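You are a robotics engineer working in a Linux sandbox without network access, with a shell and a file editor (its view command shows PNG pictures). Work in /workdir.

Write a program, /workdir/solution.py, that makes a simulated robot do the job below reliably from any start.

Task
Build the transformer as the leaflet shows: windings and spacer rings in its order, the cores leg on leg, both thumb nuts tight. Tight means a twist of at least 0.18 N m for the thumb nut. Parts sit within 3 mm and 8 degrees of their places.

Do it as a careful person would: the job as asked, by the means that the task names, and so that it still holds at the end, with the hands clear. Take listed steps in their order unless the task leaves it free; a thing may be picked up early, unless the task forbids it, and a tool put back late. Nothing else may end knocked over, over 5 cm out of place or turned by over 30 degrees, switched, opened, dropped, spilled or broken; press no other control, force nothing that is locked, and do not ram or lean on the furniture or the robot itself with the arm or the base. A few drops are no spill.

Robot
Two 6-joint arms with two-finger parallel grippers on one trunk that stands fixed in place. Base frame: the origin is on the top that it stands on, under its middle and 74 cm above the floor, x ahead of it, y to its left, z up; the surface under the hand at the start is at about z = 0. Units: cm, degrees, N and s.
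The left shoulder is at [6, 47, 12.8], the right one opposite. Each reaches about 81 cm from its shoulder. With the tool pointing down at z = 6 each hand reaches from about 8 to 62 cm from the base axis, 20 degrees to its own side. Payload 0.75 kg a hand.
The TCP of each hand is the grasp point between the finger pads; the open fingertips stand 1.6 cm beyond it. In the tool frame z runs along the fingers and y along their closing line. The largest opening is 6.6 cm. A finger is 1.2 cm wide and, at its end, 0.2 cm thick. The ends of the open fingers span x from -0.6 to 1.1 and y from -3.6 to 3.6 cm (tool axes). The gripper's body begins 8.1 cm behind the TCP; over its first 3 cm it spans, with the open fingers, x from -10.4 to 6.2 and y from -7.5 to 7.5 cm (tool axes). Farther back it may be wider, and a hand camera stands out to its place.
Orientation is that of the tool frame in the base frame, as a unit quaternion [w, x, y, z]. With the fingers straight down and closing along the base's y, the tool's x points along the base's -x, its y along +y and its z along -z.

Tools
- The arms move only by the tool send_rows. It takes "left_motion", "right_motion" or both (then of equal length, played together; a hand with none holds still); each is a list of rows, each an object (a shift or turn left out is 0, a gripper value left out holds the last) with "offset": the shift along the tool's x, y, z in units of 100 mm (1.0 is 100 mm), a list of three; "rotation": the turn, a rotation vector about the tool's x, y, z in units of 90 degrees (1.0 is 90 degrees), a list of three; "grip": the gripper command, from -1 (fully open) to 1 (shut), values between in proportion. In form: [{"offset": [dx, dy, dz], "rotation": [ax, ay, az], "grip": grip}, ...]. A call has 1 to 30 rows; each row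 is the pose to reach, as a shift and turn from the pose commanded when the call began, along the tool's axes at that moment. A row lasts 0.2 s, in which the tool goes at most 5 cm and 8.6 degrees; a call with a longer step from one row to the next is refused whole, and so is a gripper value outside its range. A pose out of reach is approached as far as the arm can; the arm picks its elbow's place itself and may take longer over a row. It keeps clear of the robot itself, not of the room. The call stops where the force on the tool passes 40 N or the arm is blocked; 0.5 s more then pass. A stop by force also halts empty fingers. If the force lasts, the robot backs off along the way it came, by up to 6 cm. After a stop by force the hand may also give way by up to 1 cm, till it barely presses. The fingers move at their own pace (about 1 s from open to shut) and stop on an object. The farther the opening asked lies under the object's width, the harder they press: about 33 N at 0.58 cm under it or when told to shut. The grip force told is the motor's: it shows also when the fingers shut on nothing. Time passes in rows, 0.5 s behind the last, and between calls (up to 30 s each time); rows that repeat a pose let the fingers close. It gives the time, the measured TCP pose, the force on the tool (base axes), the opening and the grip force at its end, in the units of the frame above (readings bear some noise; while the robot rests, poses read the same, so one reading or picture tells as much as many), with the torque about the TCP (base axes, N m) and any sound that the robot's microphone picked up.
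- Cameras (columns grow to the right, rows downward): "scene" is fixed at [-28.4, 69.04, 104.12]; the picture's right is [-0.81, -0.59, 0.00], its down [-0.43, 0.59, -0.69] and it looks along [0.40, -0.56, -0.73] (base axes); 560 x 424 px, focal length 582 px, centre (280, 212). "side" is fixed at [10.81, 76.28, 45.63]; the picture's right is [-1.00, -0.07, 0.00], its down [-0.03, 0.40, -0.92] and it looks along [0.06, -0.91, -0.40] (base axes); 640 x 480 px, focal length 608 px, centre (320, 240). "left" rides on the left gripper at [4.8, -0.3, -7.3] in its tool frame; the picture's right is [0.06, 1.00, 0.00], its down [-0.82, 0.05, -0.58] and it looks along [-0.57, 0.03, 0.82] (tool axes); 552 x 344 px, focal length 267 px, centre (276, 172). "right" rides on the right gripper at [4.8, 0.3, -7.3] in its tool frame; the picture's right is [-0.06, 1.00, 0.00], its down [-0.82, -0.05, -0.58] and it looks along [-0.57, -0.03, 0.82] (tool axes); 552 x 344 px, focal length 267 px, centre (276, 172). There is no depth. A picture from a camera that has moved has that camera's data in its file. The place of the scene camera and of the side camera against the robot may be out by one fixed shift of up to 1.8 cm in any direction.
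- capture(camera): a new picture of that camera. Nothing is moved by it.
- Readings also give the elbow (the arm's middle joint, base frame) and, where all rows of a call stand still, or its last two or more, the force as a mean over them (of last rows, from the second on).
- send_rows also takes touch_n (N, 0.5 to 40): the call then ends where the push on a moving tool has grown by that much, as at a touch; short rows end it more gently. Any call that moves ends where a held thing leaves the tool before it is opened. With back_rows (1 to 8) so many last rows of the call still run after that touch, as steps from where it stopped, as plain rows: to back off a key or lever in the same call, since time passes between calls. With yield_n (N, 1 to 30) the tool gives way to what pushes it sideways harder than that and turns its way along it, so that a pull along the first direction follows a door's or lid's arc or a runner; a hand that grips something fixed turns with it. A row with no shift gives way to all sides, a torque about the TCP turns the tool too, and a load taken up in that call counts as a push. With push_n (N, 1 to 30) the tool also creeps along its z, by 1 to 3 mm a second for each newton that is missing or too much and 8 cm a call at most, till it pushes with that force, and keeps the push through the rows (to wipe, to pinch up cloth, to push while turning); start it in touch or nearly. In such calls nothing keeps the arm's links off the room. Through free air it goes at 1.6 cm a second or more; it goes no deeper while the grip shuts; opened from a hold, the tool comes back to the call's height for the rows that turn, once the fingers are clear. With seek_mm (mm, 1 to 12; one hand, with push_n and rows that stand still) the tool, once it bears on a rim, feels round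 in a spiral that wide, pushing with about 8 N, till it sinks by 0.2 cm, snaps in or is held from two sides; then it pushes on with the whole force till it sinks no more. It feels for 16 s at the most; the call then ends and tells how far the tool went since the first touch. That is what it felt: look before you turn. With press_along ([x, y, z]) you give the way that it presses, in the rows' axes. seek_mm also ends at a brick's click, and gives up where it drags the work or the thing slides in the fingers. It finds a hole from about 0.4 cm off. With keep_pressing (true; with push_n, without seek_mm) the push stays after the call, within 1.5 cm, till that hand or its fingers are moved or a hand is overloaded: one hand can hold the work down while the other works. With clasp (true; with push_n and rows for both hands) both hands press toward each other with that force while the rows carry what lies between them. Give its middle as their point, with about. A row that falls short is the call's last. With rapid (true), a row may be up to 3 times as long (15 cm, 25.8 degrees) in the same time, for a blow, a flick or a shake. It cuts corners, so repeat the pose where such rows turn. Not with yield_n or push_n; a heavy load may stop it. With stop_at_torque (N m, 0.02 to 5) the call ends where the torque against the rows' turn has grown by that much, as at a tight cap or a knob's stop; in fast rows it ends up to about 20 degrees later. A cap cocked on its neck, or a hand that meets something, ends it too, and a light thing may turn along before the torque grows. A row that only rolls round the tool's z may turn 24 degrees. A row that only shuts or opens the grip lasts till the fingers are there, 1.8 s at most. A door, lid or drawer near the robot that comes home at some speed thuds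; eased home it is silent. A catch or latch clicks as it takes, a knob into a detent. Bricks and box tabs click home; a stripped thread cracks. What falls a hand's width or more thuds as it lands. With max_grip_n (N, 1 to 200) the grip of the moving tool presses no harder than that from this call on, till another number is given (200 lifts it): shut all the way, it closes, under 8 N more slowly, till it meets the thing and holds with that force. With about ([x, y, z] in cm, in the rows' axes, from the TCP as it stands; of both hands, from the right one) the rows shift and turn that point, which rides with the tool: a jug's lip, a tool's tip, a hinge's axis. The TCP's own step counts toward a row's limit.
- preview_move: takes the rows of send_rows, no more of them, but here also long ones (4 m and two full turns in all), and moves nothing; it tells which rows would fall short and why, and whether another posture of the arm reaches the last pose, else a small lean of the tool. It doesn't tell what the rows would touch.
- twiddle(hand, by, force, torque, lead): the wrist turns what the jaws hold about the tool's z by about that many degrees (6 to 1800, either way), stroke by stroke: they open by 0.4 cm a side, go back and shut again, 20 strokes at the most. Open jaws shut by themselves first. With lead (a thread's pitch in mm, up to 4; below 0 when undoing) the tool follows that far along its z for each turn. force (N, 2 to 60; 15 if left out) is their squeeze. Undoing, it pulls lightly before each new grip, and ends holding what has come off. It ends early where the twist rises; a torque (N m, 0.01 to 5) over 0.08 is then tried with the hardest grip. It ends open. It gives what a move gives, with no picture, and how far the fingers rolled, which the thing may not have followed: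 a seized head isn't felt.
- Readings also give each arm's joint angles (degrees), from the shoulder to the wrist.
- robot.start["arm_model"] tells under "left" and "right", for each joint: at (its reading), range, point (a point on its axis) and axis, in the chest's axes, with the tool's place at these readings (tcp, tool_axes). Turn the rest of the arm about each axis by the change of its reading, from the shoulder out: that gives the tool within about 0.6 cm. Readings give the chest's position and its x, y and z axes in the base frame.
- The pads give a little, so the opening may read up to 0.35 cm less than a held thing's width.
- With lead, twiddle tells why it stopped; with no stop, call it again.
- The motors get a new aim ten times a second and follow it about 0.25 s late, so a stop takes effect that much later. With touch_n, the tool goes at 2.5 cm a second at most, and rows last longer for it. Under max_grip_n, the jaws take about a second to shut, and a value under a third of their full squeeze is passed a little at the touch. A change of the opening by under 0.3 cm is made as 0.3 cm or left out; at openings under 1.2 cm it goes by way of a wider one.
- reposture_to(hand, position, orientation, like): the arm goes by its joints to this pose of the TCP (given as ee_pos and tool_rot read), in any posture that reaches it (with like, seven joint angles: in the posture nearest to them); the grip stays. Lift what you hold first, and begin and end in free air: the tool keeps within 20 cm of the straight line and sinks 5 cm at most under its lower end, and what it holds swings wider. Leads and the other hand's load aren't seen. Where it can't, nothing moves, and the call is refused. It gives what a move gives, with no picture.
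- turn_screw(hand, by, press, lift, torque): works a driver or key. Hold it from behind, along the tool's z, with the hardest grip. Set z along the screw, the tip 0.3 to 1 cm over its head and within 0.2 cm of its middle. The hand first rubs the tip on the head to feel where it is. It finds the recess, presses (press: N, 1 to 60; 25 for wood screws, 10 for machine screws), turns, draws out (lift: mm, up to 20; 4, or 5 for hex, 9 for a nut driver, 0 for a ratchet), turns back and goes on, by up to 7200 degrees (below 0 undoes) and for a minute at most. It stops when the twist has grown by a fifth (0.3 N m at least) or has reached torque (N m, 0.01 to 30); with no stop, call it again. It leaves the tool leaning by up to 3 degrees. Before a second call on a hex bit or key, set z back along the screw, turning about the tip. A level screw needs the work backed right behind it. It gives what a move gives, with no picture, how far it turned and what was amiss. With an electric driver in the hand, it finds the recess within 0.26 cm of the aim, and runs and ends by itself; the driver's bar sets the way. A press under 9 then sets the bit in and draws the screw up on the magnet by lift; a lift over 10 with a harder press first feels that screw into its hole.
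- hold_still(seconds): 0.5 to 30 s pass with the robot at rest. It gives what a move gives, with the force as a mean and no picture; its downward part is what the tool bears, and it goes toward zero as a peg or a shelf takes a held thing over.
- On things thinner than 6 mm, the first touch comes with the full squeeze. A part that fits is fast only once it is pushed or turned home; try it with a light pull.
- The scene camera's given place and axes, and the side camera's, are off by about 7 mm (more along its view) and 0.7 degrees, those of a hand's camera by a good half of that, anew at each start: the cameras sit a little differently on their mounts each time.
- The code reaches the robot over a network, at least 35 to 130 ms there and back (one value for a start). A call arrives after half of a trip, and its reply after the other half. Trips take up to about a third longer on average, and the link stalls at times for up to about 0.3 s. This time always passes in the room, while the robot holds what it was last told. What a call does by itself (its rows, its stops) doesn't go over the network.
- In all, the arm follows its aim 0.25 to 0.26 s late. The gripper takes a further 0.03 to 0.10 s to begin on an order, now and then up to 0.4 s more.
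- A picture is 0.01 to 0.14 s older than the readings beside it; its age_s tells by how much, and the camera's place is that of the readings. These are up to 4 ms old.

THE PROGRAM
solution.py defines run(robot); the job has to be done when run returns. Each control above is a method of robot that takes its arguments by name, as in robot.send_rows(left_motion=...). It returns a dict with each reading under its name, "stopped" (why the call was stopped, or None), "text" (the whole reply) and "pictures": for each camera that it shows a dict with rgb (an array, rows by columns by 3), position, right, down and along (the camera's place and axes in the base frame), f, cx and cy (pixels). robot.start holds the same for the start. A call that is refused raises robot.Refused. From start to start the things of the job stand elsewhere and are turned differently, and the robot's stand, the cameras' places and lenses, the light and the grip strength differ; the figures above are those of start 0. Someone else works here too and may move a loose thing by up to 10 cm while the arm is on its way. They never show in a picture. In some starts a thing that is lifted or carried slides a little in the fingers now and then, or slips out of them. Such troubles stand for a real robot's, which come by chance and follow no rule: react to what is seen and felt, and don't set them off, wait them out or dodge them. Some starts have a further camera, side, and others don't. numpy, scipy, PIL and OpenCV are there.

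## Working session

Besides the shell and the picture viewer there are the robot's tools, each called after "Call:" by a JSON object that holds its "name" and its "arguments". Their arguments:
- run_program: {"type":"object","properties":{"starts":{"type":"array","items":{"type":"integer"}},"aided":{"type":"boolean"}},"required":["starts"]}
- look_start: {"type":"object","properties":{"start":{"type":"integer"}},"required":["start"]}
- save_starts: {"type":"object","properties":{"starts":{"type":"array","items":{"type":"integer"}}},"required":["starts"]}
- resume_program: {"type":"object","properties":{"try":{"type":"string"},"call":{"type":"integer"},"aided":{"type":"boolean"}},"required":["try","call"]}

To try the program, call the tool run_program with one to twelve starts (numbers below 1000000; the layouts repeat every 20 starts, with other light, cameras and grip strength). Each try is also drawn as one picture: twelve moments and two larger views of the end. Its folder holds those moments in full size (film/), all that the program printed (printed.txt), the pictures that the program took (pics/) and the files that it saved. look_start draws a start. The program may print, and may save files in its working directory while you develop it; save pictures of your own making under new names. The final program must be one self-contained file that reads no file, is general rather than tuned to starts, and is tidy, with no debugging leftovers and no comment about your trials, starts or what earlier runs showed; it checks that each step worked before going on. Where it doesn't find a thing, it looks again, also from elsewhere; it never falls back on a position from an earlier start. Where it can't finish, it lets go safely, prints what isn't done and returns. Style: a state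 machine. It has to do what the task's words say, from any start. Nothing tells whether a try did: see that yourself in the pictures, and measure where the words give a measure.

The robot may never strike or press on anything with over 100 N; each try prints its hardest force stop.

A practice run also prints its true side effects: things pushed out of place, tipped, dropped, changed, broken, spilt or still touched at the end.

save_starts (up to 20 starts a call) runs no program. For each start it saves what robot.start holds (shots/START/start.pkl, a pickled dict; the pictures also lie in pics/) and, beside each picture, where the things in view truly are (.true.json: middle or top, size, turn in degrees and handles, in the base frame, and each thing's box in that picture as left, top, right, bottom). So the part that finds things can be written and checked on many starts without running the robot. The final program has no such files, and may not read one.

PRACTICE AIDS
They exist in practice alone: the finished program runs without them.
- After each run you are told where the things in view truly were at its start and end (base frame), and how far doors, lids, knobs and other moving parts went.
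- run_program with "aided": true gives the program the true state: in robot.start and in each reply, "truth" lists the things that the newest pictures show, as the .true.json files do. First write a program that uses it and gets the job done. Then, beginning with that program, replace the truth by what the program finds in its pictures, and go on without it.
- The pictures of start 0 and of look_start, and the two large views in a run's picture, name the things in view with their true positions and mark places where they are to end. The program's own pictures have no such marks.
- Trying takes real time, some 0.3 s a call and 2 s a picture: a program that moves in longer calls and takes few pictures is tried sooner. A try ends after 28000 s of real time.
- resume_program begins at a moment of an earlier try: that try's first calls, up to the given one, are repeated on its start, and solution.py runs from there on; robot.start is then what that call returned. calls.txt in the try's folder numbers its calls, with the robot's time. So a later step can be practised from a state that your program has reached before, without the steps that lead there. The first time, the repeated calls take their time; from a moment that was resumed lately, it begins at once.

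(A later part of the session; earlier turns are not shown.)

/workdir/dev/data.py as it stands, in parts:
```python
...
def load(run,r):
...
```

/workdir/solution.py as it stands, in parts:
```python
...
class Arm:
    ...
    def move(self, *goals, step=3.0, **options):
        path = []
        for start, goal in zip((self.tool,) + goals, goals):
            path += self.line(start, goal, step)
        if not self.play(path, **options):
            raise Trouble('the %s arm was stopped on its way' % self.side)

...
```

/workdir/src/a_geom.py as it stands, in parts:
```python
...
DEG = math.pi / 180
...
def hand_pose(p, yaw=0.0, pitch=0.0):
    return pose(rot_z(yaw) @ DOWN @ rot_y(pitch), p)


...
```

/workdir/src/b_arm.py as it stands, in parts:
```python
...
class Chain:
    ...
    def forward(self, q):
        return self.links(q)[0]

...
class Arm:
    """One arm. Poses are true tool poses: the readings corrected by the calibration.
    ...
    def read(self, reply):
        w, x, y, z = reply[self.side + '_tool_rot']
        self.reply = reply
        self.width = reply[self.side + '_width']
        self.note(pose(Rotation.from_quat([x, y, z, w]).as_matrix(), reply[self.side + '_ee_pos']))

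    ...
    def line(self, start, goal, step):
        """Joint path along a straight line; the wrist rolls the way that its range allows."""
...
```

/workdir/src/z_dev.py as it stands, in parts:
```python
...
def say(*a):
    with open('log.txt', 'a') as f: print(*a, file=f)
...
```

```bash
cd /workdir; ls; ls src dev runs; cat src/a_geom.py src/b_arm.py src/z_dev.py
```

```text
dev
pics
runs
shots
solution.py
src
start0
dev:
a.png
an1.py
b.png
base.py
data.py
fing.pkl
fing.py
fit_clamp_bar.pkl
fit_coil_former.pkl
fit_ferrite_core.pkl
fit_red_winding.pkl
fit_spacer_ring.pkl
fit_taped_winding.pkl
fit_thumb_nut.pkl
fit_transformer_base.pkl
g_bar_c.png
g_base_t.png
g_core_f.png
g_former_c.png
g_nut_t.png
g_ring_s.png
g_winding_r.png
g_winding_t.png
geo.py
kerr.py
kfit.py
kin.py
mont.py
mot.py
plot.py
shapes.py
trk.py

runs:
002_start1
003_start12
004_start12
005_start4
006_start17
007_start10
007_start2
007_start9
008_start4

src:
a_geom.py
b_arm.py
z_dev.py
import itertools
import math

import cv2
import numpy as np
from scipy.spatial.transform import Rotation

DEG = math.pi / 180
DOWN = np.diag([-1.0, 1.0, -1.0])
UP = np.array([0.0, 0.0, 1.0])


# ---------------------------------------------------------------- rigid motions

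def rot(v):
    angle = math.sqrt(v[0] ** 2 + v[1] ** 2 + v[2] ** 2)
    if angle < 1e-12:
        return np.eye(3)
    k = np.array([[0, -v[2], v[1]], [v[2], 0, -v[0]], [-v[1], v[0], 0]]) / angle
    return np.eye(3) + math.sin(angle) * k + (1 - math.cos(angle)) * k @ k


def rot_x(a):
    return rot([a, 0, 0])


def rot_y(a):
    return rot([0, a, 0])


def rot_z(a):
    return rot([0, 0, a])


def rotvec(R):
    return Rotation.from_matrix(R).as_rotvec()


def pose(R=None, p=(0, 0, 0)):
    T = np.eye(4)
    if R is not None:
        T[:3, :3] = R
    T[:3, 3] = p
    return T


def inv(T):
    return pose(T[:3, :3].T, -T[:3, :3].T @ T[:3, 3])


def apply(T, points):
    return np.asarray(points) @ T[:3, :3].T + T[:3, 3]


def twist(x):
    return pose(rot(x[3:6]), x[:3])


def untwist(T):
    return np.r_[T[:3, 3], rotvec(T[:3, :3])]


def shifted(T, by):
    return pose(T[:3, :3], T[:3, 3] + by)


def at_height(T, z):
    return pose(T[:3, :3], (T[0, 3], T[1, 3], z))


def yaw_of(T):
    return math.atan2(-T[0, 1], T[1, 1])


def wrap(angle, period=2 * math.pi):
    return (angle + period / 2) % period - period / 2


def lean(T):
    return math.acos(min(1.0, abs(T[2, 2])))


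def flat(v):
    return math.hypot(v[0], v[1])


def apart(A, B):
    return flat(A[:3, 3] - B[:3, 3])


def info(*sigmas):
    """Information matrix of a pose from three spreads in cm and three in degrees."""
    return np.diag((np.array(sigmas, float) * [1, 1, 1, DEG, DEG, DEG]) ** -2)


def hand_pose(p, yaw=0.0, pitch=0.0):
    return pose(rot_z(yaw) @ DOWN @ rot_y(pitch), p)


class Trouble(Exception):
    """A step did not work out; the state machine decides what to do about it."""


# ---------------------------------------------------------------- the arms

JOINTS = [0, 1, 3, 4, 5, 6]
UPPER, OFFSET, FORE, HAND = 30.0, 5.955, 30.0, 19.98
SUBSETS = [np.array(s) for s in itertools.product((False, True), repeat=6)][1:]


class Chain:
    """Nominal kinematics of one arm."""

    def __init__(self, model, chest):
        self.sign = -np.sign(model['axis'][0][2])
        self.shoulder = np.array(model['point'][1]) + np.round(chest, 1)
        limits = np.array(model['range'])[JOINTS] * DEG
        self.low, self.high = limits[:, 0], limits[:, 1]
        wrist = [OFFSET, 0, UPPER + FORE]
        self.points = self.shoulder + np.array(
            [[0, 0, 0], [0, 0, 0], [OFFSET, 0, UPPER], wrist, wrist, wrist])
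        self.axes = np.array([[0, 0, -self.sign], [0, 1, 0], [0, 1, 0],
                              [0, 0, -self.sign], [0, 1, 0], [0, 0, -self.sign]], float)

    def links(self, q):
        R, t, points, axes = np.eye(3), np.zeros(3), [], []
        for point, axis, angle in zip(self.points, self.axes, q):
            points.append(R @ point + t)
            axes.append(R @ axis)
            turn = rot(axis * angle)
            t = t + R @ (point - turn @ point)
            R = R @ turn
        return pose(R, points[5] + HAND * R[:, 2]), np.array(points), np.array(axes)

    def forward(self, q):
        return self.links(q)[0]

    def jacobian(self, q, point):
        _, points, axes = self.links(q)
        return np.vstack([np.cross(axes, point - points).T, axes.T])

    def weights(self, q):
        """Rough gravity torque on each joint, N m."""
        T, points, axes = self.links(q)
        masses = [(points[1] + points[2]) / 2, (points[2] + points[4]) / 2, points[4] + 9 * T[:3, 2]]
        torque = np.zeros(6)
        for joint, first in ((1, 0), (2, 1), (3, 2), (4, 2)):
            arm = sum(m - points[joint] for m in masses[first:])
            torque[joint] = 0.09 * (arm[0] * axes[joint, 1] - arm[1] * axes[joint, 0])
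        return torque

    def inverse(self, T):
        wrist = T[:3, 3] - HAND * T[:3, 2] - self.shoulder
        azimuth, radius = math.atan2(wrist[1], wrist[0]), flat(wrist)
        upper, bend = math.hypot(OFFSET, UPPER), math.atan2(OFFSET, UPPER)
        cosine = (wrist @ wrist - upper ** 2 - FORE ** 2) / (2 * upper * FORE)
        elbow = math.acos(max(-1.0, min(1.0, cosine)))
        lift = (math.atan2(radius, wrist[2]) - bend
                - math.atan2(FORE * math.sin(elbow), upper + FORE * math.cos(elbow)))
        M = (rot_z(azimuth) @ rot_y(lift + elbow + bend)).T @ T[:3, :3]
        return np.array([-self.sign * azimuth, lift, elbow + bend,
                         -self.sign * math.atan2(M[1, 2], M[0, 2]),
                         math.acos(max(-1.0, min(1.0, M[2, 2]))),
                         -self.sign * math.atan2(M[2, 1], -M[2, 0])])

    def allows(self, q, elbow=30 * DEG, margin=8 * DEG):
        return bool((q > self.low + margin).all() and (q < self.high - margin).all()
                    and elbow < q[2] < 160 * DEG and q[4] > 15 * DEG and abs(q[3]) < 80 * DEG)


class Arm:
    """One arm. Poses are true tool poses: the readings corrected by the calibration.

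    A joint only follows once its command leads it by enough to beat its friction.
    That lead is learnt for each joint and direction and added to every command.
    """

    SCATTER = np.array([0.08, 0.15, 0.12, 0.08, 0.1, 0.1]) * DEG

    def __init__(self, robot, side):
        self.robot, self.side = robot, side
        self.chain = Chain(robot.start['arm_model'][side], robot.start['chest position'])
        self.errors = np.zeros(10)
        self.lead = np.array([[-0.25, -1.5, -1.0, -0.3, -0.3, -0.25], [0.25, 1.0, 0.3, 0.3, 0.4, 0.25]]) * DEG
        self.read(robot.start)
        self.command = self.reading.copy()
        self.mount = np.eye(4)

    def read(self, reply):
        w, x, y, z = reply[self.side + '_tool_rot']
        self.reply = reply
        self.width = reply[self.side + '_width']
        self.note(pose(Rotation.from_quat([x, y, z, w]).as_matrix(), reply[self.side + '_ee_pos']))

    def note(self, reading):
        self.reading, self.q = reading, self.chain.inverse(reading)

    def correction(self, q):
        return self.errors[:6] + np.r_[0, self.errors[6:], 0] * self.chain.weights(q)

    def true_pose(self, q):
        return self.chain.forward(q + self.correction(q))

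    @property
    def tool(self):
        return self.true_pose(self.q)

    def joints_for(self, T):
        q = self.chain.inverse(T)
        return q - self.correction(q)

    def reaches(self, T, **limits):
        return (self.chain.allows(self.chain.inverse(T), **{**limits, 'margin': 0})
                and self.chain.allows(self.joints_for(T), **limits))

    def rows_to(self, targets):
        rows = []
        for T in targets:
            step = untwist(inv(self.command) @ T)
            rows.append({'offset': (step[:3] / 10).tolist(), 'rotation': (step[3:] / (90 * DEG)).tolist()})
        return rows

    def take(self, reply, command):
        """Books a reply; tells whether the move ran to its end."""
        self.read(reply)
        lost = untwist(inv(command) @ self.reading)
        cut = bool(reply['stopped']) or 'out of reach' in reply['text']
        astray = np.linalg.norm(lost[:3]) > 5 or np.linalg.norm(lost[3:]) > 10 * DEG
        self.command = self.reading.copy() if cut or astray else command
        log_move(self, reply, cut, astray)  #DEV
        return not cut

    def send(self, commands, grip=None, **options):
        """Plays joint commands as rows, split where a step would be too long."""
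        targets, last = [], self.command
        for q in commands:
            T = self.chain.forward(q)
            step = untwist(inv(last) @ T)
            parts = max(1, math.ceil(np.linalg.norm(step[:3]) / 4.8), math.ceil(np.linalg.norm(step[3:]) / (8.3 * DEG)))
            targets += [last @ twist(step * k / parts) for k in range(1, parts + 1)]
            last = T
        for first in range(0, len(targets), 30):
            chunk = targets[first:first + 30]
            rows = self.rows_to(chunk)
            if grip is not None:
                rows[0]['grip'] = grip
            if not self.take(self.robot.send_rows(**{self.side + '_motion': rows}, **options), chunk[-1]):
                return False
        return True

    def play(self, path, learn=True, rest=1, **options):
        """Follows a path of joint angles, each joint with the lead of its direction."""
        start, commands = self.q, []
        lead, heading = self.lead.mean(0), np.zeros(6)
        for before, q in zip([start] + path, path):
            heading = np.where(np.abs(q - before) > 1e-5, np.sign(q - before), heading)
            lead = np.where(heading > 0, self.lead[1], np.where(heading < 0, self.lead[0], lead))
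            commands.append(q + lead)
        if not self.send(commands + commands[-1:] * rest, **options):
            return False
        if learn:
            for j in np.flatnonzero(heading):
                side, shown = int(heading[j] > 0), commands[-1][j] - self.q[j]
                if len(path) > 1 or (self.q[j] - start[j]) * heading[j] > 0.03 * DEG:
                    self.lead[side, j] += 0.7 * (shown - self.lead[side, j])
                else:
                    self.lead[side, j] += heading[j] * min(abs(path[-1][j] - start[j]) + 0.03 * DEG, 0.3 * DEG)
                if self.lead[1, j] < self.lead[0, j] + 0.2 * DEG:
                    self.lead[1 - side, j] = self.lead[side, j] - heading[j] * 0.2 * DEG
        return True

    def line(self, start, goal, step):
        """Joint path along a straight line; the wrist rolls the way that its range allows."""
        first, last = self.joints_for(start), self.joints_for(goal)
        turn = yaw_of(goal) - yaw_of(start)
        rolled = self.chain.sign * ((last[5] - first[5]) - (last[0] - first[0]))
        turn = rolled + wrap(turn - rolled)
        tilt = rotvec((rot_z(turn) @ start[:3, :3]).T @ goal[:3, :3])
        way = goal[:3, 3] - start[:3, 3]
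        count = max(1, math.ceil(np.linalg.norm(way) / step),
                    math.ceil((abs(turn) + np.linalg.norm(tilt)) / (7.5 * DEG)))
        return [self.joints_for(pose(rot_z(turn * s) @ start[:3, :3] @ rot(tilt * s), start[:3, 3] + way * s))
                for s in np.arange(1, count + 1) / count]

    def move(self, *goals, step=3.0, **options):
        path = []
        for start, goal in zip((self.tool,) + goals, goals):
            path += self.line(start, goal, step)
        if not self.play(path, **options):
            raise Trouble('the %s arm was stopped on its way' % self.side)

    def miss(self, goal, point):
        tool = self.tool
        return np.r_[apply(goal, point) - apply(tool, point), rotvec(goal[:3, :3] @ tool[:3, :3].T)]

    def settle(self, goal, point=(0, 0, 1.5), side=0.04, height=0.12, tilt=1.0, yaw=0.6, tries=8):
        """Brings a point of the tool onto its goal, each time with the joints that do it best."""
        scale = 1 / np.array([side, side, height, tilt * DEG, tilt * DEG, yaw * DEG])
        for attempt in range(tries + 1):
            error = self.miss(goal, point) * scale
            if max(flat(error), abs(error[2]), flat(error[3:]), abs(error[5])) < 1:
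                return True
            if attempt == tries:
                return False
            J = self.chain.jacobian(self.q + self.correction(self.q), apply(self.tool, point)) * scale[:, None]
            best, change = np.inf, np.zeros(6)
            for used in SUBSETS:
                A = J[:, used]
                dq = np.linalg.solve(A.T @ A + 1e-3 * np.eye(used.sum()), A.T @ error)
                cost = np.sum((error - A @ dq) ** 2) + np.sum((A * self.SCATTER[used]) ** 2)
                if cost < best:
                    best, change = cost, np.zeros(6)
                    change[used] = dq
            if not self.play([self.q + change]):
                raise Trouble('the %s arm was stopped while settling' % self.side)

    def grip(self, opening, force=None):
        """Sets the fingers to an opening in cm; the arm holds still."""
        row = {'grip': float(np.clip(1 - opening / 3.3, -1, 1))}
        options = {'max_grip_n': force} if force else {}
        self.take(self.robot.send_rows(**{self.side + '_motion': [row] * 3}, **options), self.command)


import pickle, time, os
LOG = []
np.set_printoptions(precision=2, suppress=True, linewidth=200)
def say(*a):
    with open('log.txt', 'a') as f: print(*a, file=f)
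def log_move(arm, reply, cut, astray):
    if cut or astray: say('   !', arm.side, 'astray' if astray else '', [l for l in reply['text'].split('\n') if 'reach' in l or 'stopped' in l])
def save_log():
    pickle.dump(LOG, open('log.pkl', 'wb'))
```

```bash
cd /workdir; tail -40 solution.py; cat dev/mot.py; ls runs/008_start4; cat runs/008_start4/calls.txt | cut -c1-600; cat runs/008_start4/printed.txt
```

```text
                if cost < best:
                    best, change = cost, np.zeros(6)
                    change[used] = dq
            if not self.play([self.q + change]):
                raise Trouble('the %s arm was stopped while settling' % self.side)

    def grip(self, opening, force=None):
        """Sets the fingers to an opening in cm; the arm holds still."""
        row = {'grip': float(np.clip(1 - opening / 3.3, -1, 1))}
        options = {'max_grip_n': force} if force else {}
        self.take(self.robot.send_rows(**{self.side + '_motion': [row] * 3}, **options), self.command)


import pickle, time, os
LOG = []
np.set_printoptions(precision=2, suppress=True, linewidth=200)
def say(*a):
    with open('log.txt', 'a') as f: print(*a, file=f)
def log_move(arm, reply, cut, astray):
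    if cut or astray: say('   !', arm.side, 'astray' if astray else '', [l for l in reply['text'].split('\n') if 'reach' in l or 'stopped' in l])
def save_log():
    pickle.dump(LOG, open('log.pkl', 'wb'))
def run(robot):
    L=Arm(robot,'left');R=Arm(robot,'right')
    L.move(hand_pose([22,40,25]));R.move(hand_pose([22,-40,25]))
    rng=np.random.default_rng(0)
    for A,p in ((L,[30,15]),(L,[25,-4]),(R,[25,-20]),(R,[22,5])):
        A.move(hand_pose(p+[16]))
        for rep in range(2):
            G=hand_pose(p+[15],.5)
            for z in (14,13,12.5,12,11.5,10.5):
                G=shifted(at_height(G,z),np.r_[rng.normal(0,.05,2),0])
                A.move(G,step=.5);E=[A.miss(G,(0,0,1.5))]
                for i in range(8):
                    if A.settle(G,tries=0):break
                    A.settle(G,tries=1);E.append(A.miss(G,(0,0,1.5)))
                say(A.side,p,z,'first',E[0][:3],E[0][3:]/DEG,'lat',np.array([flat(e) for e in E]),'z %.2f'%E[-1][2])
            say(A.lead/DEG)
            A.move(hand_pose(p+[18]))
        A.move(hand_pose([22,40*A.chain.sign,25]))
import math, pickle, time, os
import numpy as np, cv2
from scipy.spatial.transform import Rotation
LOG=[]
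def say(*a):
    with open('log.txt','a') as f: print(*a,file=f)
def save(): pickle.dump(LOG,open('log.pkl','wb'))
def rotv(v):
    a=math.sqrt(v[0]**2+v[1]**2+v[2]**2)
    if a<1e-12: return np.eye(3)
    K=np.array([[0,-v[2],v[1]],[v[2],0,-v[0]],[-v[1],v[0],0]])/a
    return np.eye(3)+math.sin(a)*K+(1-math.cos(a))*K@K
def logR(R): return Rotation.from_matrix(R).as_rotvec()
def Rz(a): return rotv([0,0,a])
def Ry(a): return rotv([0,a,0])
def Rx(a): return rotv([a,0,0])
def qR(q): return Rotation.from_quat([q[1],q[2],q[3],q[0]]).as_matrix()
D=math.pi/180
DOWN=np.diag([-1.,1,-1]);J=[0,1,3,4,5,6]
LO=np.array([-175,-104,2,-175,-105,-175])*D;HI=np.array([175,70,178,175,126,175])*D
class Kin:
    def __init__(s,side):
        s.g=g=1 if side=='left' else -1
        s.pt=np.array([[6,47*g,8],[6,47*g,12.8],[11.955,47*g,42.8],[11.955,47*g,62.8],[11.955,47*g,72.8],[11.955,47*g,83.28]])
        s.ax=np.array([[0,0,-g],[0,1,0],[0,1,0],[0,0,-g],[0,1,0],[0,0,-g]],float)
        s.p0=np.array([11.955,47*g,92.78])
    def fk(s,q,full=False):
        R=np.eye(3);t=np.zeros(3);P=[];A=[]
        for i in range(6):
            P.append(R@s.pt[i]+t);A.append(R@s.ax[i])
            Q=rotv(s.ax[i]*q[i]);t=t+R@(s.pt[i]-Q@s.pt[i]);R=R@Q
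        p=R@s.p0+t
        if full: return p,R,np.array(P),np.array(A)
        return p,R
    def ik(s,p,R):
        w=p-19.98*R[:,2]-s.pt[1];az=math.atan2(w[1],w[0]);r=math.hypot(w[0],w[1]);a=math.hypot(5.955,30);b=30;off=math.atan2(5.955,30)
        c=(r*r+w[2]**2-a*a-b*b)/(2*a*b)
        if abs(c)>1: return None
        e=math.acos(c);q1=math.atan2(r,w[2])-math.atan2(b*math.sin(e),a+b*c)-off;q2=e+off
        M=(Rz(az)@Ry(q1+q2)).T@R
        return np.array([-s.g*az,q1,q2,-s.g*math.atan2(M[1,2],M[0,2]),math.acos(np.clip(M[2,2],-1,1)),-s.g*math.atan2(M[2,1],-M[2,0])])
    def ok(s,q,m=6*D): return q is not None and (q>LO+m).all() and (q<HI-m).all() and q[2]>28*D
class Arm:
    def __init__(s,robot,side):
        s.r=robot;s.side=side;s.k=Kin(side);s.upd(robot.start);s.cp=s.p.copy();s.cR=s.R.copy()
    def upd(s,o):
        s.o=o;s.p=np.array(o[s.side+'_ee_pos'],float);s.R=qR(o[s.side+'_tool_rot']);s.q=np.array(o[s.side+'_joint angles'])[J]*D
    def poses(s,P,grip=None,tag='',**kw):
        for i in range(0,len(P),30):
            rows=[dict(offset=list(s.cR.T@(p-s.cp)/10),rotation=list(logR(s.cR.T@R)/(90*D))) for p,R in P[i:i+30]]
            if grip is not None:
                for r in rows:r['grip']=grip
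            o=s.r.send_rows(**{s.side+'_motion':rows},**kw);s.upd(o);s.cp,s.cR=P[i:i+30][-1]
            bad=o['stopped'] or 'out of reach' in o['text']
            say(tag,s.side,'cmd',s.cp.round(2),'err',(s.p-s.cp).round(2),(logR(s.R@s.cR.T)/D).round(1),'F',o[s.side+'_force'],'w',o[s.side+'_width'],'t',o['clock'],o['text'].split('\n')[-1] if bad else '')
            LOG.append(dict(kind='move',tag=tag,side=s.side,cp=s.cp.copy(),cR=s.cR.copy(),o=o))
            if bad: s.cp,s.cR=s.p.copy(),s.R.copy();return False
        return True
    def go(s,p,R=None,hold=0,step=4,**kw):
        p=np.array(p,float);R=s.cR if R is None else R
        q0=s.k.ik(s.cp,s.cR);q1=s.k.ik(p,R)
        n=max(1,math.ceil(np.linalg.norm(p-s.cp)/step),math.ceil(np.abs(q1-q0)[3:].sum()/(7*D)),math.ceil(np.linalg.norm(logR(R@s.cR.T))/(7*D)))
        while True:
            P=[(s.cp+(p-s.cp)*k/n,s.k.fk(q0+(q1-q0)*k/n)[1]) for k in range(0,n+1)]
            if max(np.linalg.norm(logR(a[1].T@b[1])) for a,b in zip(P,P[1:]))<8.3*D: break
            n+=1
        return s.poses(P[1:]+P[-1:]*hold,**kw)
    def cap(s,tag='',cam=None):
        o=s.r.capture(camera=cam or s.side)
        LOG.append(dict(kind='cap',tag=tag,side=s.side,cam=cam or s.side,cp=s.cp.copy(),cR=s.cR.copy(),o=o,last=s.o))
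        return o
calls.txt
film
film.png
log.txt
pics
printed.txt
solution.py
1 2.4 s send_rows
2 4.9 s send_rows
Traceback (most recent call last):
  File "solution.py", line 335, in run
    L.move(hand_pose([22,40,25]));R.move(hand_pose([22,-40,25]))
                                  ~~~~~~^^^^^^^^^^^^^^^^^^^^^^^^
  File "solution.py", line 290, in move
    raise Trouble('the %s arm was stopped on its way' % self.side)
<run_path>.Trouble: the right arm was stopped on its way
```

View /workdir/runs/008_start4/film.png

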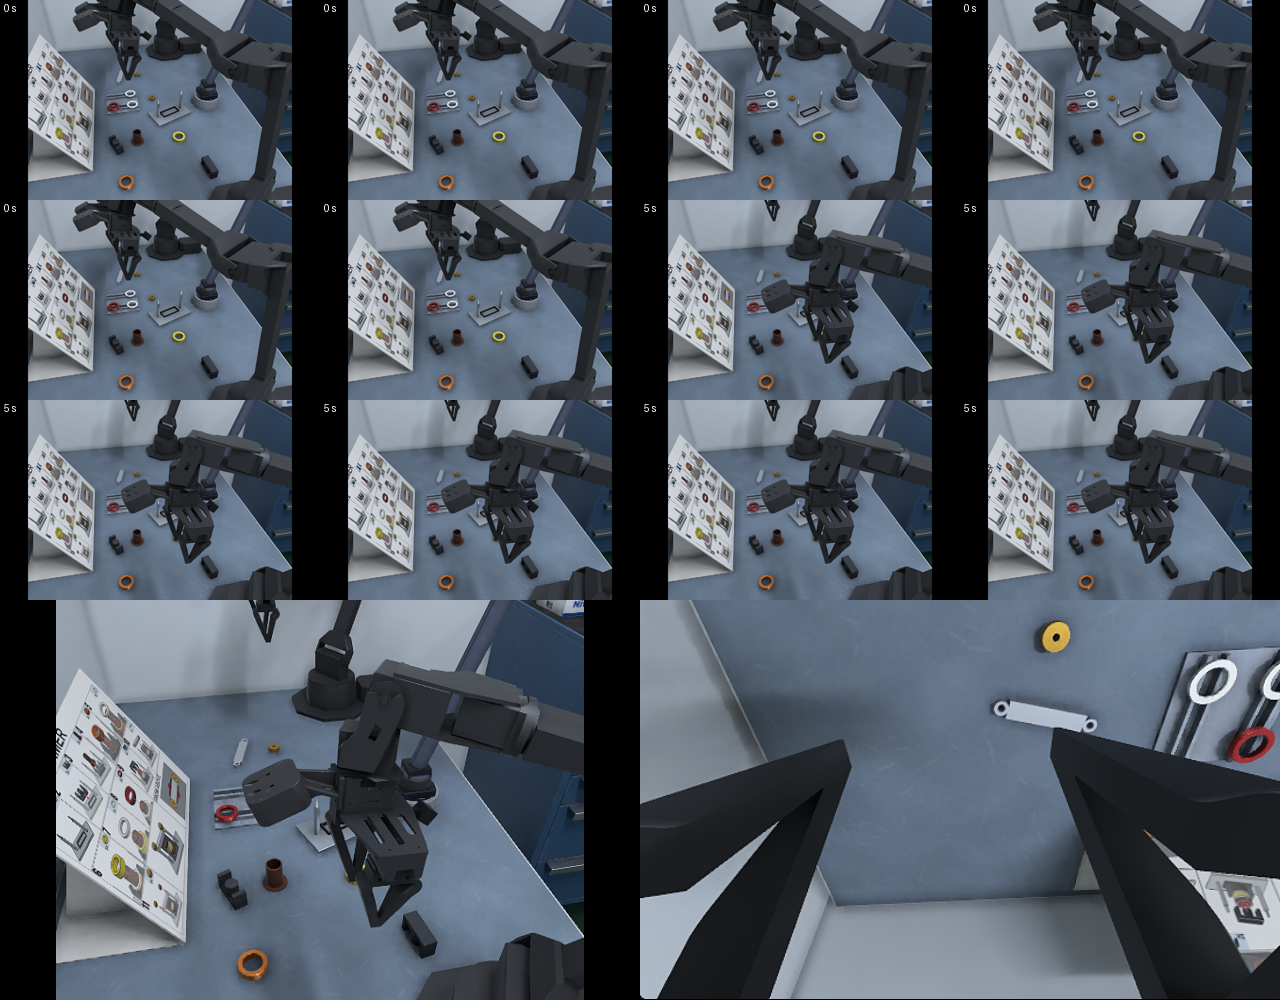

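```bash
cd /workdir; cat runs/008_start4/log.txt; export OMP_NUM_THREADS=1; cat > /tmp/t.py <<'E'
import pickle
exec(open('src/a_geom.py').read());exec(open('src/b_arm.py').read());exec(open('src/z_dev.py').read())
S=pickle.load(open('shots/4/start.pkl','rb'))
class Rb: start=S
for side in('left','right'):
    A=Arm(Rb,side);print(A.chain.sign,A.q/DEG,S[side+'_joint angles'],A.reading, A.chain.shoulder)
    print(S['arm_model'][side])
    P=A.line(A.tool,hand_pose([22,40*A.chain.sign,25]),3)
    for q in P: print(q/DEG,A.chain.forward(q)[:3,3])
E
python /tmp/t.py
```

```text
   ! right astray ['stopped in row 10 (right hand): the arm was blocked; the commanded pose is now the measured one']
1.0 [ 49.57   5.76  68.58   0.05 106.31  49.58] [49.6, 5.8, 0.0, 68.5, 0.1, 106.4, 49.6] [[-1.    0.   -0.01 30.37]
 [-0.    1.    0.01 18.37]
 [ 0.01  0.01 -1.   30.17]
 [ 0.    0.    0.    1.  ]] [ 6.  47.  12.8]
{'at': [49.59, 5.8, 0.0, 68.52, 0.07, 106.38, 49.57], 'range': [[-175.0, 175.0], [-104.0, 70.0], [0.0, 0.0], [2.0, 178.0], [-175.0, 175.0], [-105.0, 126.0], [-175.0, 175.0]], 'point': [[6.0, 47.0, -4.8], [6.0, 47.0, 0.0], [6.0, 47.0, 0.0], [11.8, 40.18, 29.25], [24.29, 25.52, 34.66], [30.53, 18.19, 37.36], [30.44, 18.28, 26.88]], 'axis': [[0.0, 0.0, -1.0], [0.7614, 0.6483, 0.0], [0.0, 0.0, 0.0], [0.7614, 0.6483, 0.0], [-0.6241, 0.7331, -0.2703], [0.7616, 0.648, -0.0012], [0.0087, -0.0085, 0.9999]], 'slides': [False, False, False, False, False, False, False], 'tcp': [30.36, 18.36, 17.39], 'tool_axes': [[-1.0, -0.0002, 0.0079], [-0.0002, 1.0, 0.0085], [-0.0079, 0.0085, -0.9999]]}
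[ 48.01  -0.25  77.39   0.03 103.43  48.01] [29.32 21.07 29.52]
[ 46.18  -5.83  85.05   0.01 101.26  46.19] [28.28 23.78 28.88]
[ 44.03 -11.12  91.86  -0.01  99.66  44.03] [27.23 26.48 28.23]
[ 41.45 -16.21  97.98  -0.02  98.55  41.44] [26.18 29.19 27.58]
[ 38.32 -21.14 103.5   -0.03  97.88  38.31] [25.14 31.89 26.94]
[ 34.47 -25.91 108.47  -0.03  97.6   34.46] [24.09 34.59 26.29]
[ 29.67 -30.5  112.93  -0.02  97.65  29.67] [23.05 37.3  25.65]
[ 23.63 -34.83 116.87  -0.    97.96  23.63] [22. 40. 25.]
-1.0 [51.74 16.45 66.07  0.01 98.21 51.74] [51.7, 16.5, 0.0, 66.0, 0.0, 98.3, 51.6] [[ -1.    -0.    -0.01  33.06]
 [  0.     1.    -0.01 -12.69]
 [  0.01  -0.01  -1.    23.81]
 [  0.     0.     0.     1.  ]] [  6.  -47.   12.8]
{'at': [51.72, 16.5, 0.0, 66.01, 0.01, 98.29, 51.63], 'range': [[-175.0, 175.0], [-104.0, 70.0], [0.0, 0.0], [2.0, 178.0], [-175.0, 175.0], [-105.0, 126.0], [-175.0, 175.0]], 'point': [[6.0, -47.0, -4.8], [6.0, -47.0, 0.0], [6.0, -47.0, 0.0], [14.82, -35.83, 27.08], [27.1, -20.26, 29.68], [33.24, -12.48, 30.98], [33.15, -12.59, 20.51]], 'axis': [[0.0, 0.0, 1.0], [-0.785, 0.6194, 0.0], [0.0, 0.0, 0.0], [-0.785, 0.6194, 0.0], [0.6142, 0.7784, 0.1302], [-0.7851, 0.6194, 0.0001], [-0.0088, -0.011, -0.9999]], 'slides': [False, False, False, False, False, False, False], 'tcp': [33.07, -12.7, 11.01], 'tool_axes': [[-1.0, -0.0007, 0.0081], [-0.0008, 0.9999, -0.011], [-0.008, -0.011, -0.9999]]}
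[50.59 10.3  74.62 -0.01 95.74 50.59] [ 31.95 -15.42  23.93]
[49.27  4.58 81.98 -0.02 94.02 49.27] [ 30.85 -18.15  24.05]
[47.75 -0.87 88.46 -0.03 92.92 47.74] [ 29.74 -20.88  24.17]
[45.96 -6.13 94.22 -0.04 92.35 45.96] [ 28.64 -23.61  24.29]
[ 43.84 -11.27  99.36  -0.05  92.27  43.84] [ 27.53 -26.34  24.41]
[ 41.31 -16.29 103.93  -0.05  92.65  41.31] [ 26.42 -29.08  24.52]
[ 38.22 -21.21 107.96  -0.05  93.46  38.22] [ 25.32 -31.81  24.64]
[ 34.42 -25.98 111.46  -0.04  94.66  34.42] [ 24.21 -34.54  24.76]
[ 29.66 -30.56 114.44  -0.03  96.19  29.66] [ 23.11 -37.27  24.88]
[ 23.63 -34.83 116.87   0.    97.96  23.63] [ 22. -40.  25.]
```

```bash
cd /workdir; cat > build.py <<'E'
import sys,glob,re
# usage: build.py [final] [extra file]
final='final' in sys.argv
out=''
for f in sorted(glob.glob('src/*.py')):
    if final and 'z_dev' in f: continue
    out+=open(f).read()
for f in sys.argv[1:]:
    if f.endswith('.py'): out+='\n\n'+open(f).read()
if final: out=''.join(l for l in out.splitlines(True) if '#DEV' not in l)
open('solution.py','w').write(out.rstrip()+'\n')
compile(out,'solution.py','exec');print(len(out.splitlines()),'lines')
E
cat >> src/z_dev.py <<'E'
E
cat > /tmp/r1.py <<'E'
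def run(robot):
    L=Arm(robot,'left');R=Arm(robot,'right')
    for A in (L,R):
        try: A.move(hand_pose([22,40*A.chain.sign,25]))
        except Trouble as e: say(e)
        say(A.reply['text'])
E
python build.py /tmp/r1.py
```

```text
340 lines
```

Call:
{"name": "run_program", "arguments": {"starts": [4]}}

```text
start 4: the program ran to its end; ended at 5 s after 2 calls; force stops 0; side effects: none; picture: runs/009_start4/film.png
truly, at the start (base frame, cm): 
truly, at the end (base frame, cm):
```

```bash
cd /workdir; cat $(ls -d runs/*|tail -1)/log.txt
```

```text
clock: 2.4
left_ee_pos: [21.65, 40.08, 25.28]
left_tool_rot: [0.006, -0.001, 1.0, -0.011]
left_force: [1.8, -0.6, 0.7]
left_ft_torque: [-0.03, -0.09, 0.01]
left_width: 6.6
left_finger_force: 0.0
left_joint angles: [22.8, -36.2, 0.0, 117.1, 0.8, 97.9, 23.0]
left_elbow: [-5.89, 52.0, 40.53]
right_ee_pos: [33.06, -12.69, 23.81]
right_tool_rot: [-0.004, 0.0, 1.0, -0.005]
right_force: [-1.3, -0.2, -0.8]
right_ft_torque: [0.09, -0.04, 0.02]
right_width: 6.6
right_finger_force: 0.1
right_joint angles: [51.7, 16.5, 0.0, 66.0, 0.0, 98.3, 51.6]
right_elbow: [14.81, -35.8, 39.89]
left joints allow a turn about the tool's z of: [190.0, -150.0]
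chest position: [-0.0, -0.01, 12.82]
chest axes: [[1.0, 0.0, 0.0], [0.0, 1.0, 0.0], [0.0, 0.0, 1.0]]
   ! right astray ['stopped in row 10 (right hand): the arm was blocked; the commanded pose is now the measured one']
the right arm was stopped on its way
clock: 4.9
left_ee_pos: [21.64, 40.06, 25.27]
left_tool_rot: [0.006, -0.001, 1.0, -0.011]
left_force: [-0.4, -0.4, 0.4]
left_ft_torque: [0.02, 0.02, 0.02]
left_width: 6.6
left_finger_force: 0.0
left_joint angles: [22.9, -36.2, 0.0, 117.2, 0.8, 97.9, 23.1]
left_elbow: [-5.89, 52.0, 40.53]
right_ee_pos: [23.95, -35.31, 24.97]
right_tool_rot: [0.001, 0.004, 1.0, 0.006]
right_force: [-1.0, -2.4, -1.6]
right_ft_torque: [-0.05, 0.08, 0.04]
right_width: 6.6
right_finger_force: 0.0
right_joint angles: [32.6, -27.5, 0.0, 112.2, 0.5, 94.9, 33.1]
right_elbow: [-1.2, -51.59, 42.18]
right joints allow a turn about the tool's z of: [140.0, -200.0]
the right upper arm leant on something, up to 24 N
chest position: [-0.0, -0.01, 12.82]
chest axes: [[1.0, -0.0001, 0.0001], [0.0001, 1.0, -0.0001], [-0.0001, 0.0001, 1.0]]
stops so far: 1
stopped in row 10 (right hand): the arm was blocked; the commanded pose is now the measured one
```

```bash
cd /workdir; cat dev/mont.py; ls shots/4 shots/4/pics; python - <<'E'
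import pickle,numpy as np,cv2
ims=[]
for s in range(20):
    S=pickle.load(open(f'shots/{s}/start.pkl','rb'))
    p=S['pictures']['scene'];im=cv2.resize(p['rgb'],(336,254),interpolation=cv2.INTER_AREA).copy()
    cv2.putText(im,str(s),(5,20),0,.7,(255,255,0),2);ims.append(im)
    print(s,np.round(p['position']),list(S['pictures']),S['left_ee_pos'],S['right_ee_pos'],S['left_elbow'],S['right_elbow'])
M=np.vstack([np.hstack(ims[i:i+4]) for i in range(0,20,4)])
cv2.imwrite('dev/a.png',M[...,::-1])
E
```

```text
import sys,cv2,numpy as np
def mont(files,out,cols=3,scale=1.0):
    ims=[]
    for f in files:
        im=cv2.imread(f) if isinstance(f,str) else f
        if im is None: continue
        if scale!=1: im=cv2.resize(im,None,fx=scale,fy=scale,interpolation=cv2.INTER_CUBIC if scale>1 else cv2.INTER_AREA)
        if isinstance(f,str): cv2.putText(im,'/'.join(f.split('/')[-3:]),(3,12),0,0.4,(0,255,255),1)
        ims.append(im)
    h=max(i.shape[0] for i in ims);w=max(i.shape[1] for i in ims)
    rows=(len(ims)+cols-1)//cols
    M=np.zeros((rows*h,cols*w,3),np.uint8)
    for k,i in enumerate(ims): M[k//cols*h:k//cols*h+i.shape[0],k%cols*w:k%cols*w+i.shape[1]]=i
    cv2.imwrite(out,M)
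if __name__=='__main__':
    mont(sys.argv[4:],sys.argv[1],int(sys.argv[2]),float(sys.argv[3]))
shots/4:
pics
start.pkl

shots/4/pics:
000_left.json
000_left.png
000_right.json
000_right.png
000_scene.json
000_scene.png
000_side.json
000_side.png
0 [-28.  69. 104.] ['scene', 'right', 'left', 'side'] [34.25, 32.34, 27.86] [39.56, -47.01, 20.47] [8.1, 45.9, 43.29] [9.91, -47.0, 43.1]
1 [-18.  73.  94.] ['scene', 'right', 'left', 'side'] [34.74, 7.24, 23.66] [33.17, -25.51, 23.88] [18.0, 30.39, 35.51] [9.79, -43.99, 42.97]
2 [-24.  53.  71.] ['scene', 'right', 'left', 'side'] [31.87, 27.15, 25.88] [34.99, -5.68, 23.54] [8.29, 45.22, 43.19] [19.0, -28.5, 33.4]
3 [-66.  75. 128.] ['scene', 'right', 'left', 'side'] [29.04, 1.12, 23.66] [29.06, -30.13, 33.42] [16.9, 25.3, 31.4] [6.41, -46.71, 43.4]
4 [32. 73. 60.] ['scene', 'right', 'left', 'side'] [30.37, 18.37, 30.17] [33.06, -12.69, 23.81] [11.81, 40.19, 42.01] [14.81, -35.8, 39.89]
5 [-19.  62.  79.] ['scene', 'right', 'left', 'side'] [39.64, 46.92, 26.53] [37.68, -40.9, 26.95] [10.08, 46.99, 43.1] [8.7, -46.49, 43.29]
6 [-31.  63.  64.] ['scene', 'right', 'left', 'side'] [33.15, 43.02, 33.58] [39.55, -47.01, 20.42] [5.4, 47.08, 43.42] [9.89, -47.0, 43.08]
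7 [ -7. -40.  83.] ['scene', 'right', 'left', 'side'] [33.37, 12.02, 23.72] [33.01, -12.84, 23.8] [15.18, 35.21, 39.41] [14.7, -35.98, 39.98]
8 [-12.  41.  79.] ['scene', 'right', 'left', 'side'] [32.52, 14.09, 27.54] [31.3, -16.8, 23.82] [14.4, 36.5, 40.3] [12.19, -39.5, 41.79]
9 [-9.  0. 62.] ['scene', 'right', 'left', 'side'] [27.5, 22.43, 30.52] [28.84, -3.7, 26.48] [8.5, 44.22, 43.21] [16.19, -27.59, 34.11]
10 [-34.  53.  87.] ['scene', 'right', 'left', 'side'] [29.96, 47.04, 31.69] [30.92, -28.16, 32.03] [1.41, 47.0, 43.02] [8.2, -45.3, 43.29]
11 [-24.  49.  85.] ['scene', 'right', 'left', 'side'] [28.58, 40.61, 36.33] [39.56, -47.03, 20.39] [2.8, 47.91, 43.19] [9.91, -46.99, 43.1]
12 [ -6. -43.  95.] ['scene', 'right', 'left', 'side'] [29.47, 19.73, 28.94] [34.15, -9.57, 23.65] [10.48, 41.8, 42.61] [16.69, -32.8, 37.71]
13 [60. 95. 78.] ['scene', 'right', 'left', 'side'] [33.87, 10.44, 23.84] [31.03, -17.08, 23.76] [16.1, 33.7, 38.41] [12.01, -39.8, 41.9]
14 [-37.  49.  65.] ['scene', 'right', 'left', 'side'] [27.81, 21.99, 32.79] [34.89, -6.08, 23.57] [9.3, 43.19, 42.99] [18.69, -28.99, 34.0]
15 [-18.  36.  72.] ['scene', 'right', 'left', 'side'] [28.85, 3.34, 23.73] [27.45, -22.4, 29.96] [15.6, 28.62, 35.2] [8.41, -44.2, 43.21]
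16 [-11.  36.  88.] ['scene', 'right', 'left', 'side'] [33.07, 12.95, 27.57] [32.05, -15.14, 23.79] [15.2, 35.4, 39.51] [13.3, -38.0, 41.1]
17 [-23.  40.  81.] ['scene', 'right', 'left', 'side'] [31.58, 16.14, 27.93] [34.23, -9.26, 23.69] [13.09, 38.52, 41.29] [16.81, -32.49, 37.51]
18 [ 39. 108.  77.] ['scene', 'right', 'left', 'side'] [33.14, 12.69, 23.82] [30.85, -17.44, 23.88] [14.8, 35.8, 39.88] [11.71, -40.2, 42.1]
19 [41. 92. 92.] ['scene', 'right', 'left', 'side'] [30.19, 18.55, 26.6] [32.74, -13.66, 26.43] [11.09, 41.0, 42.3] [14.52, -36.39, 40.19]
```

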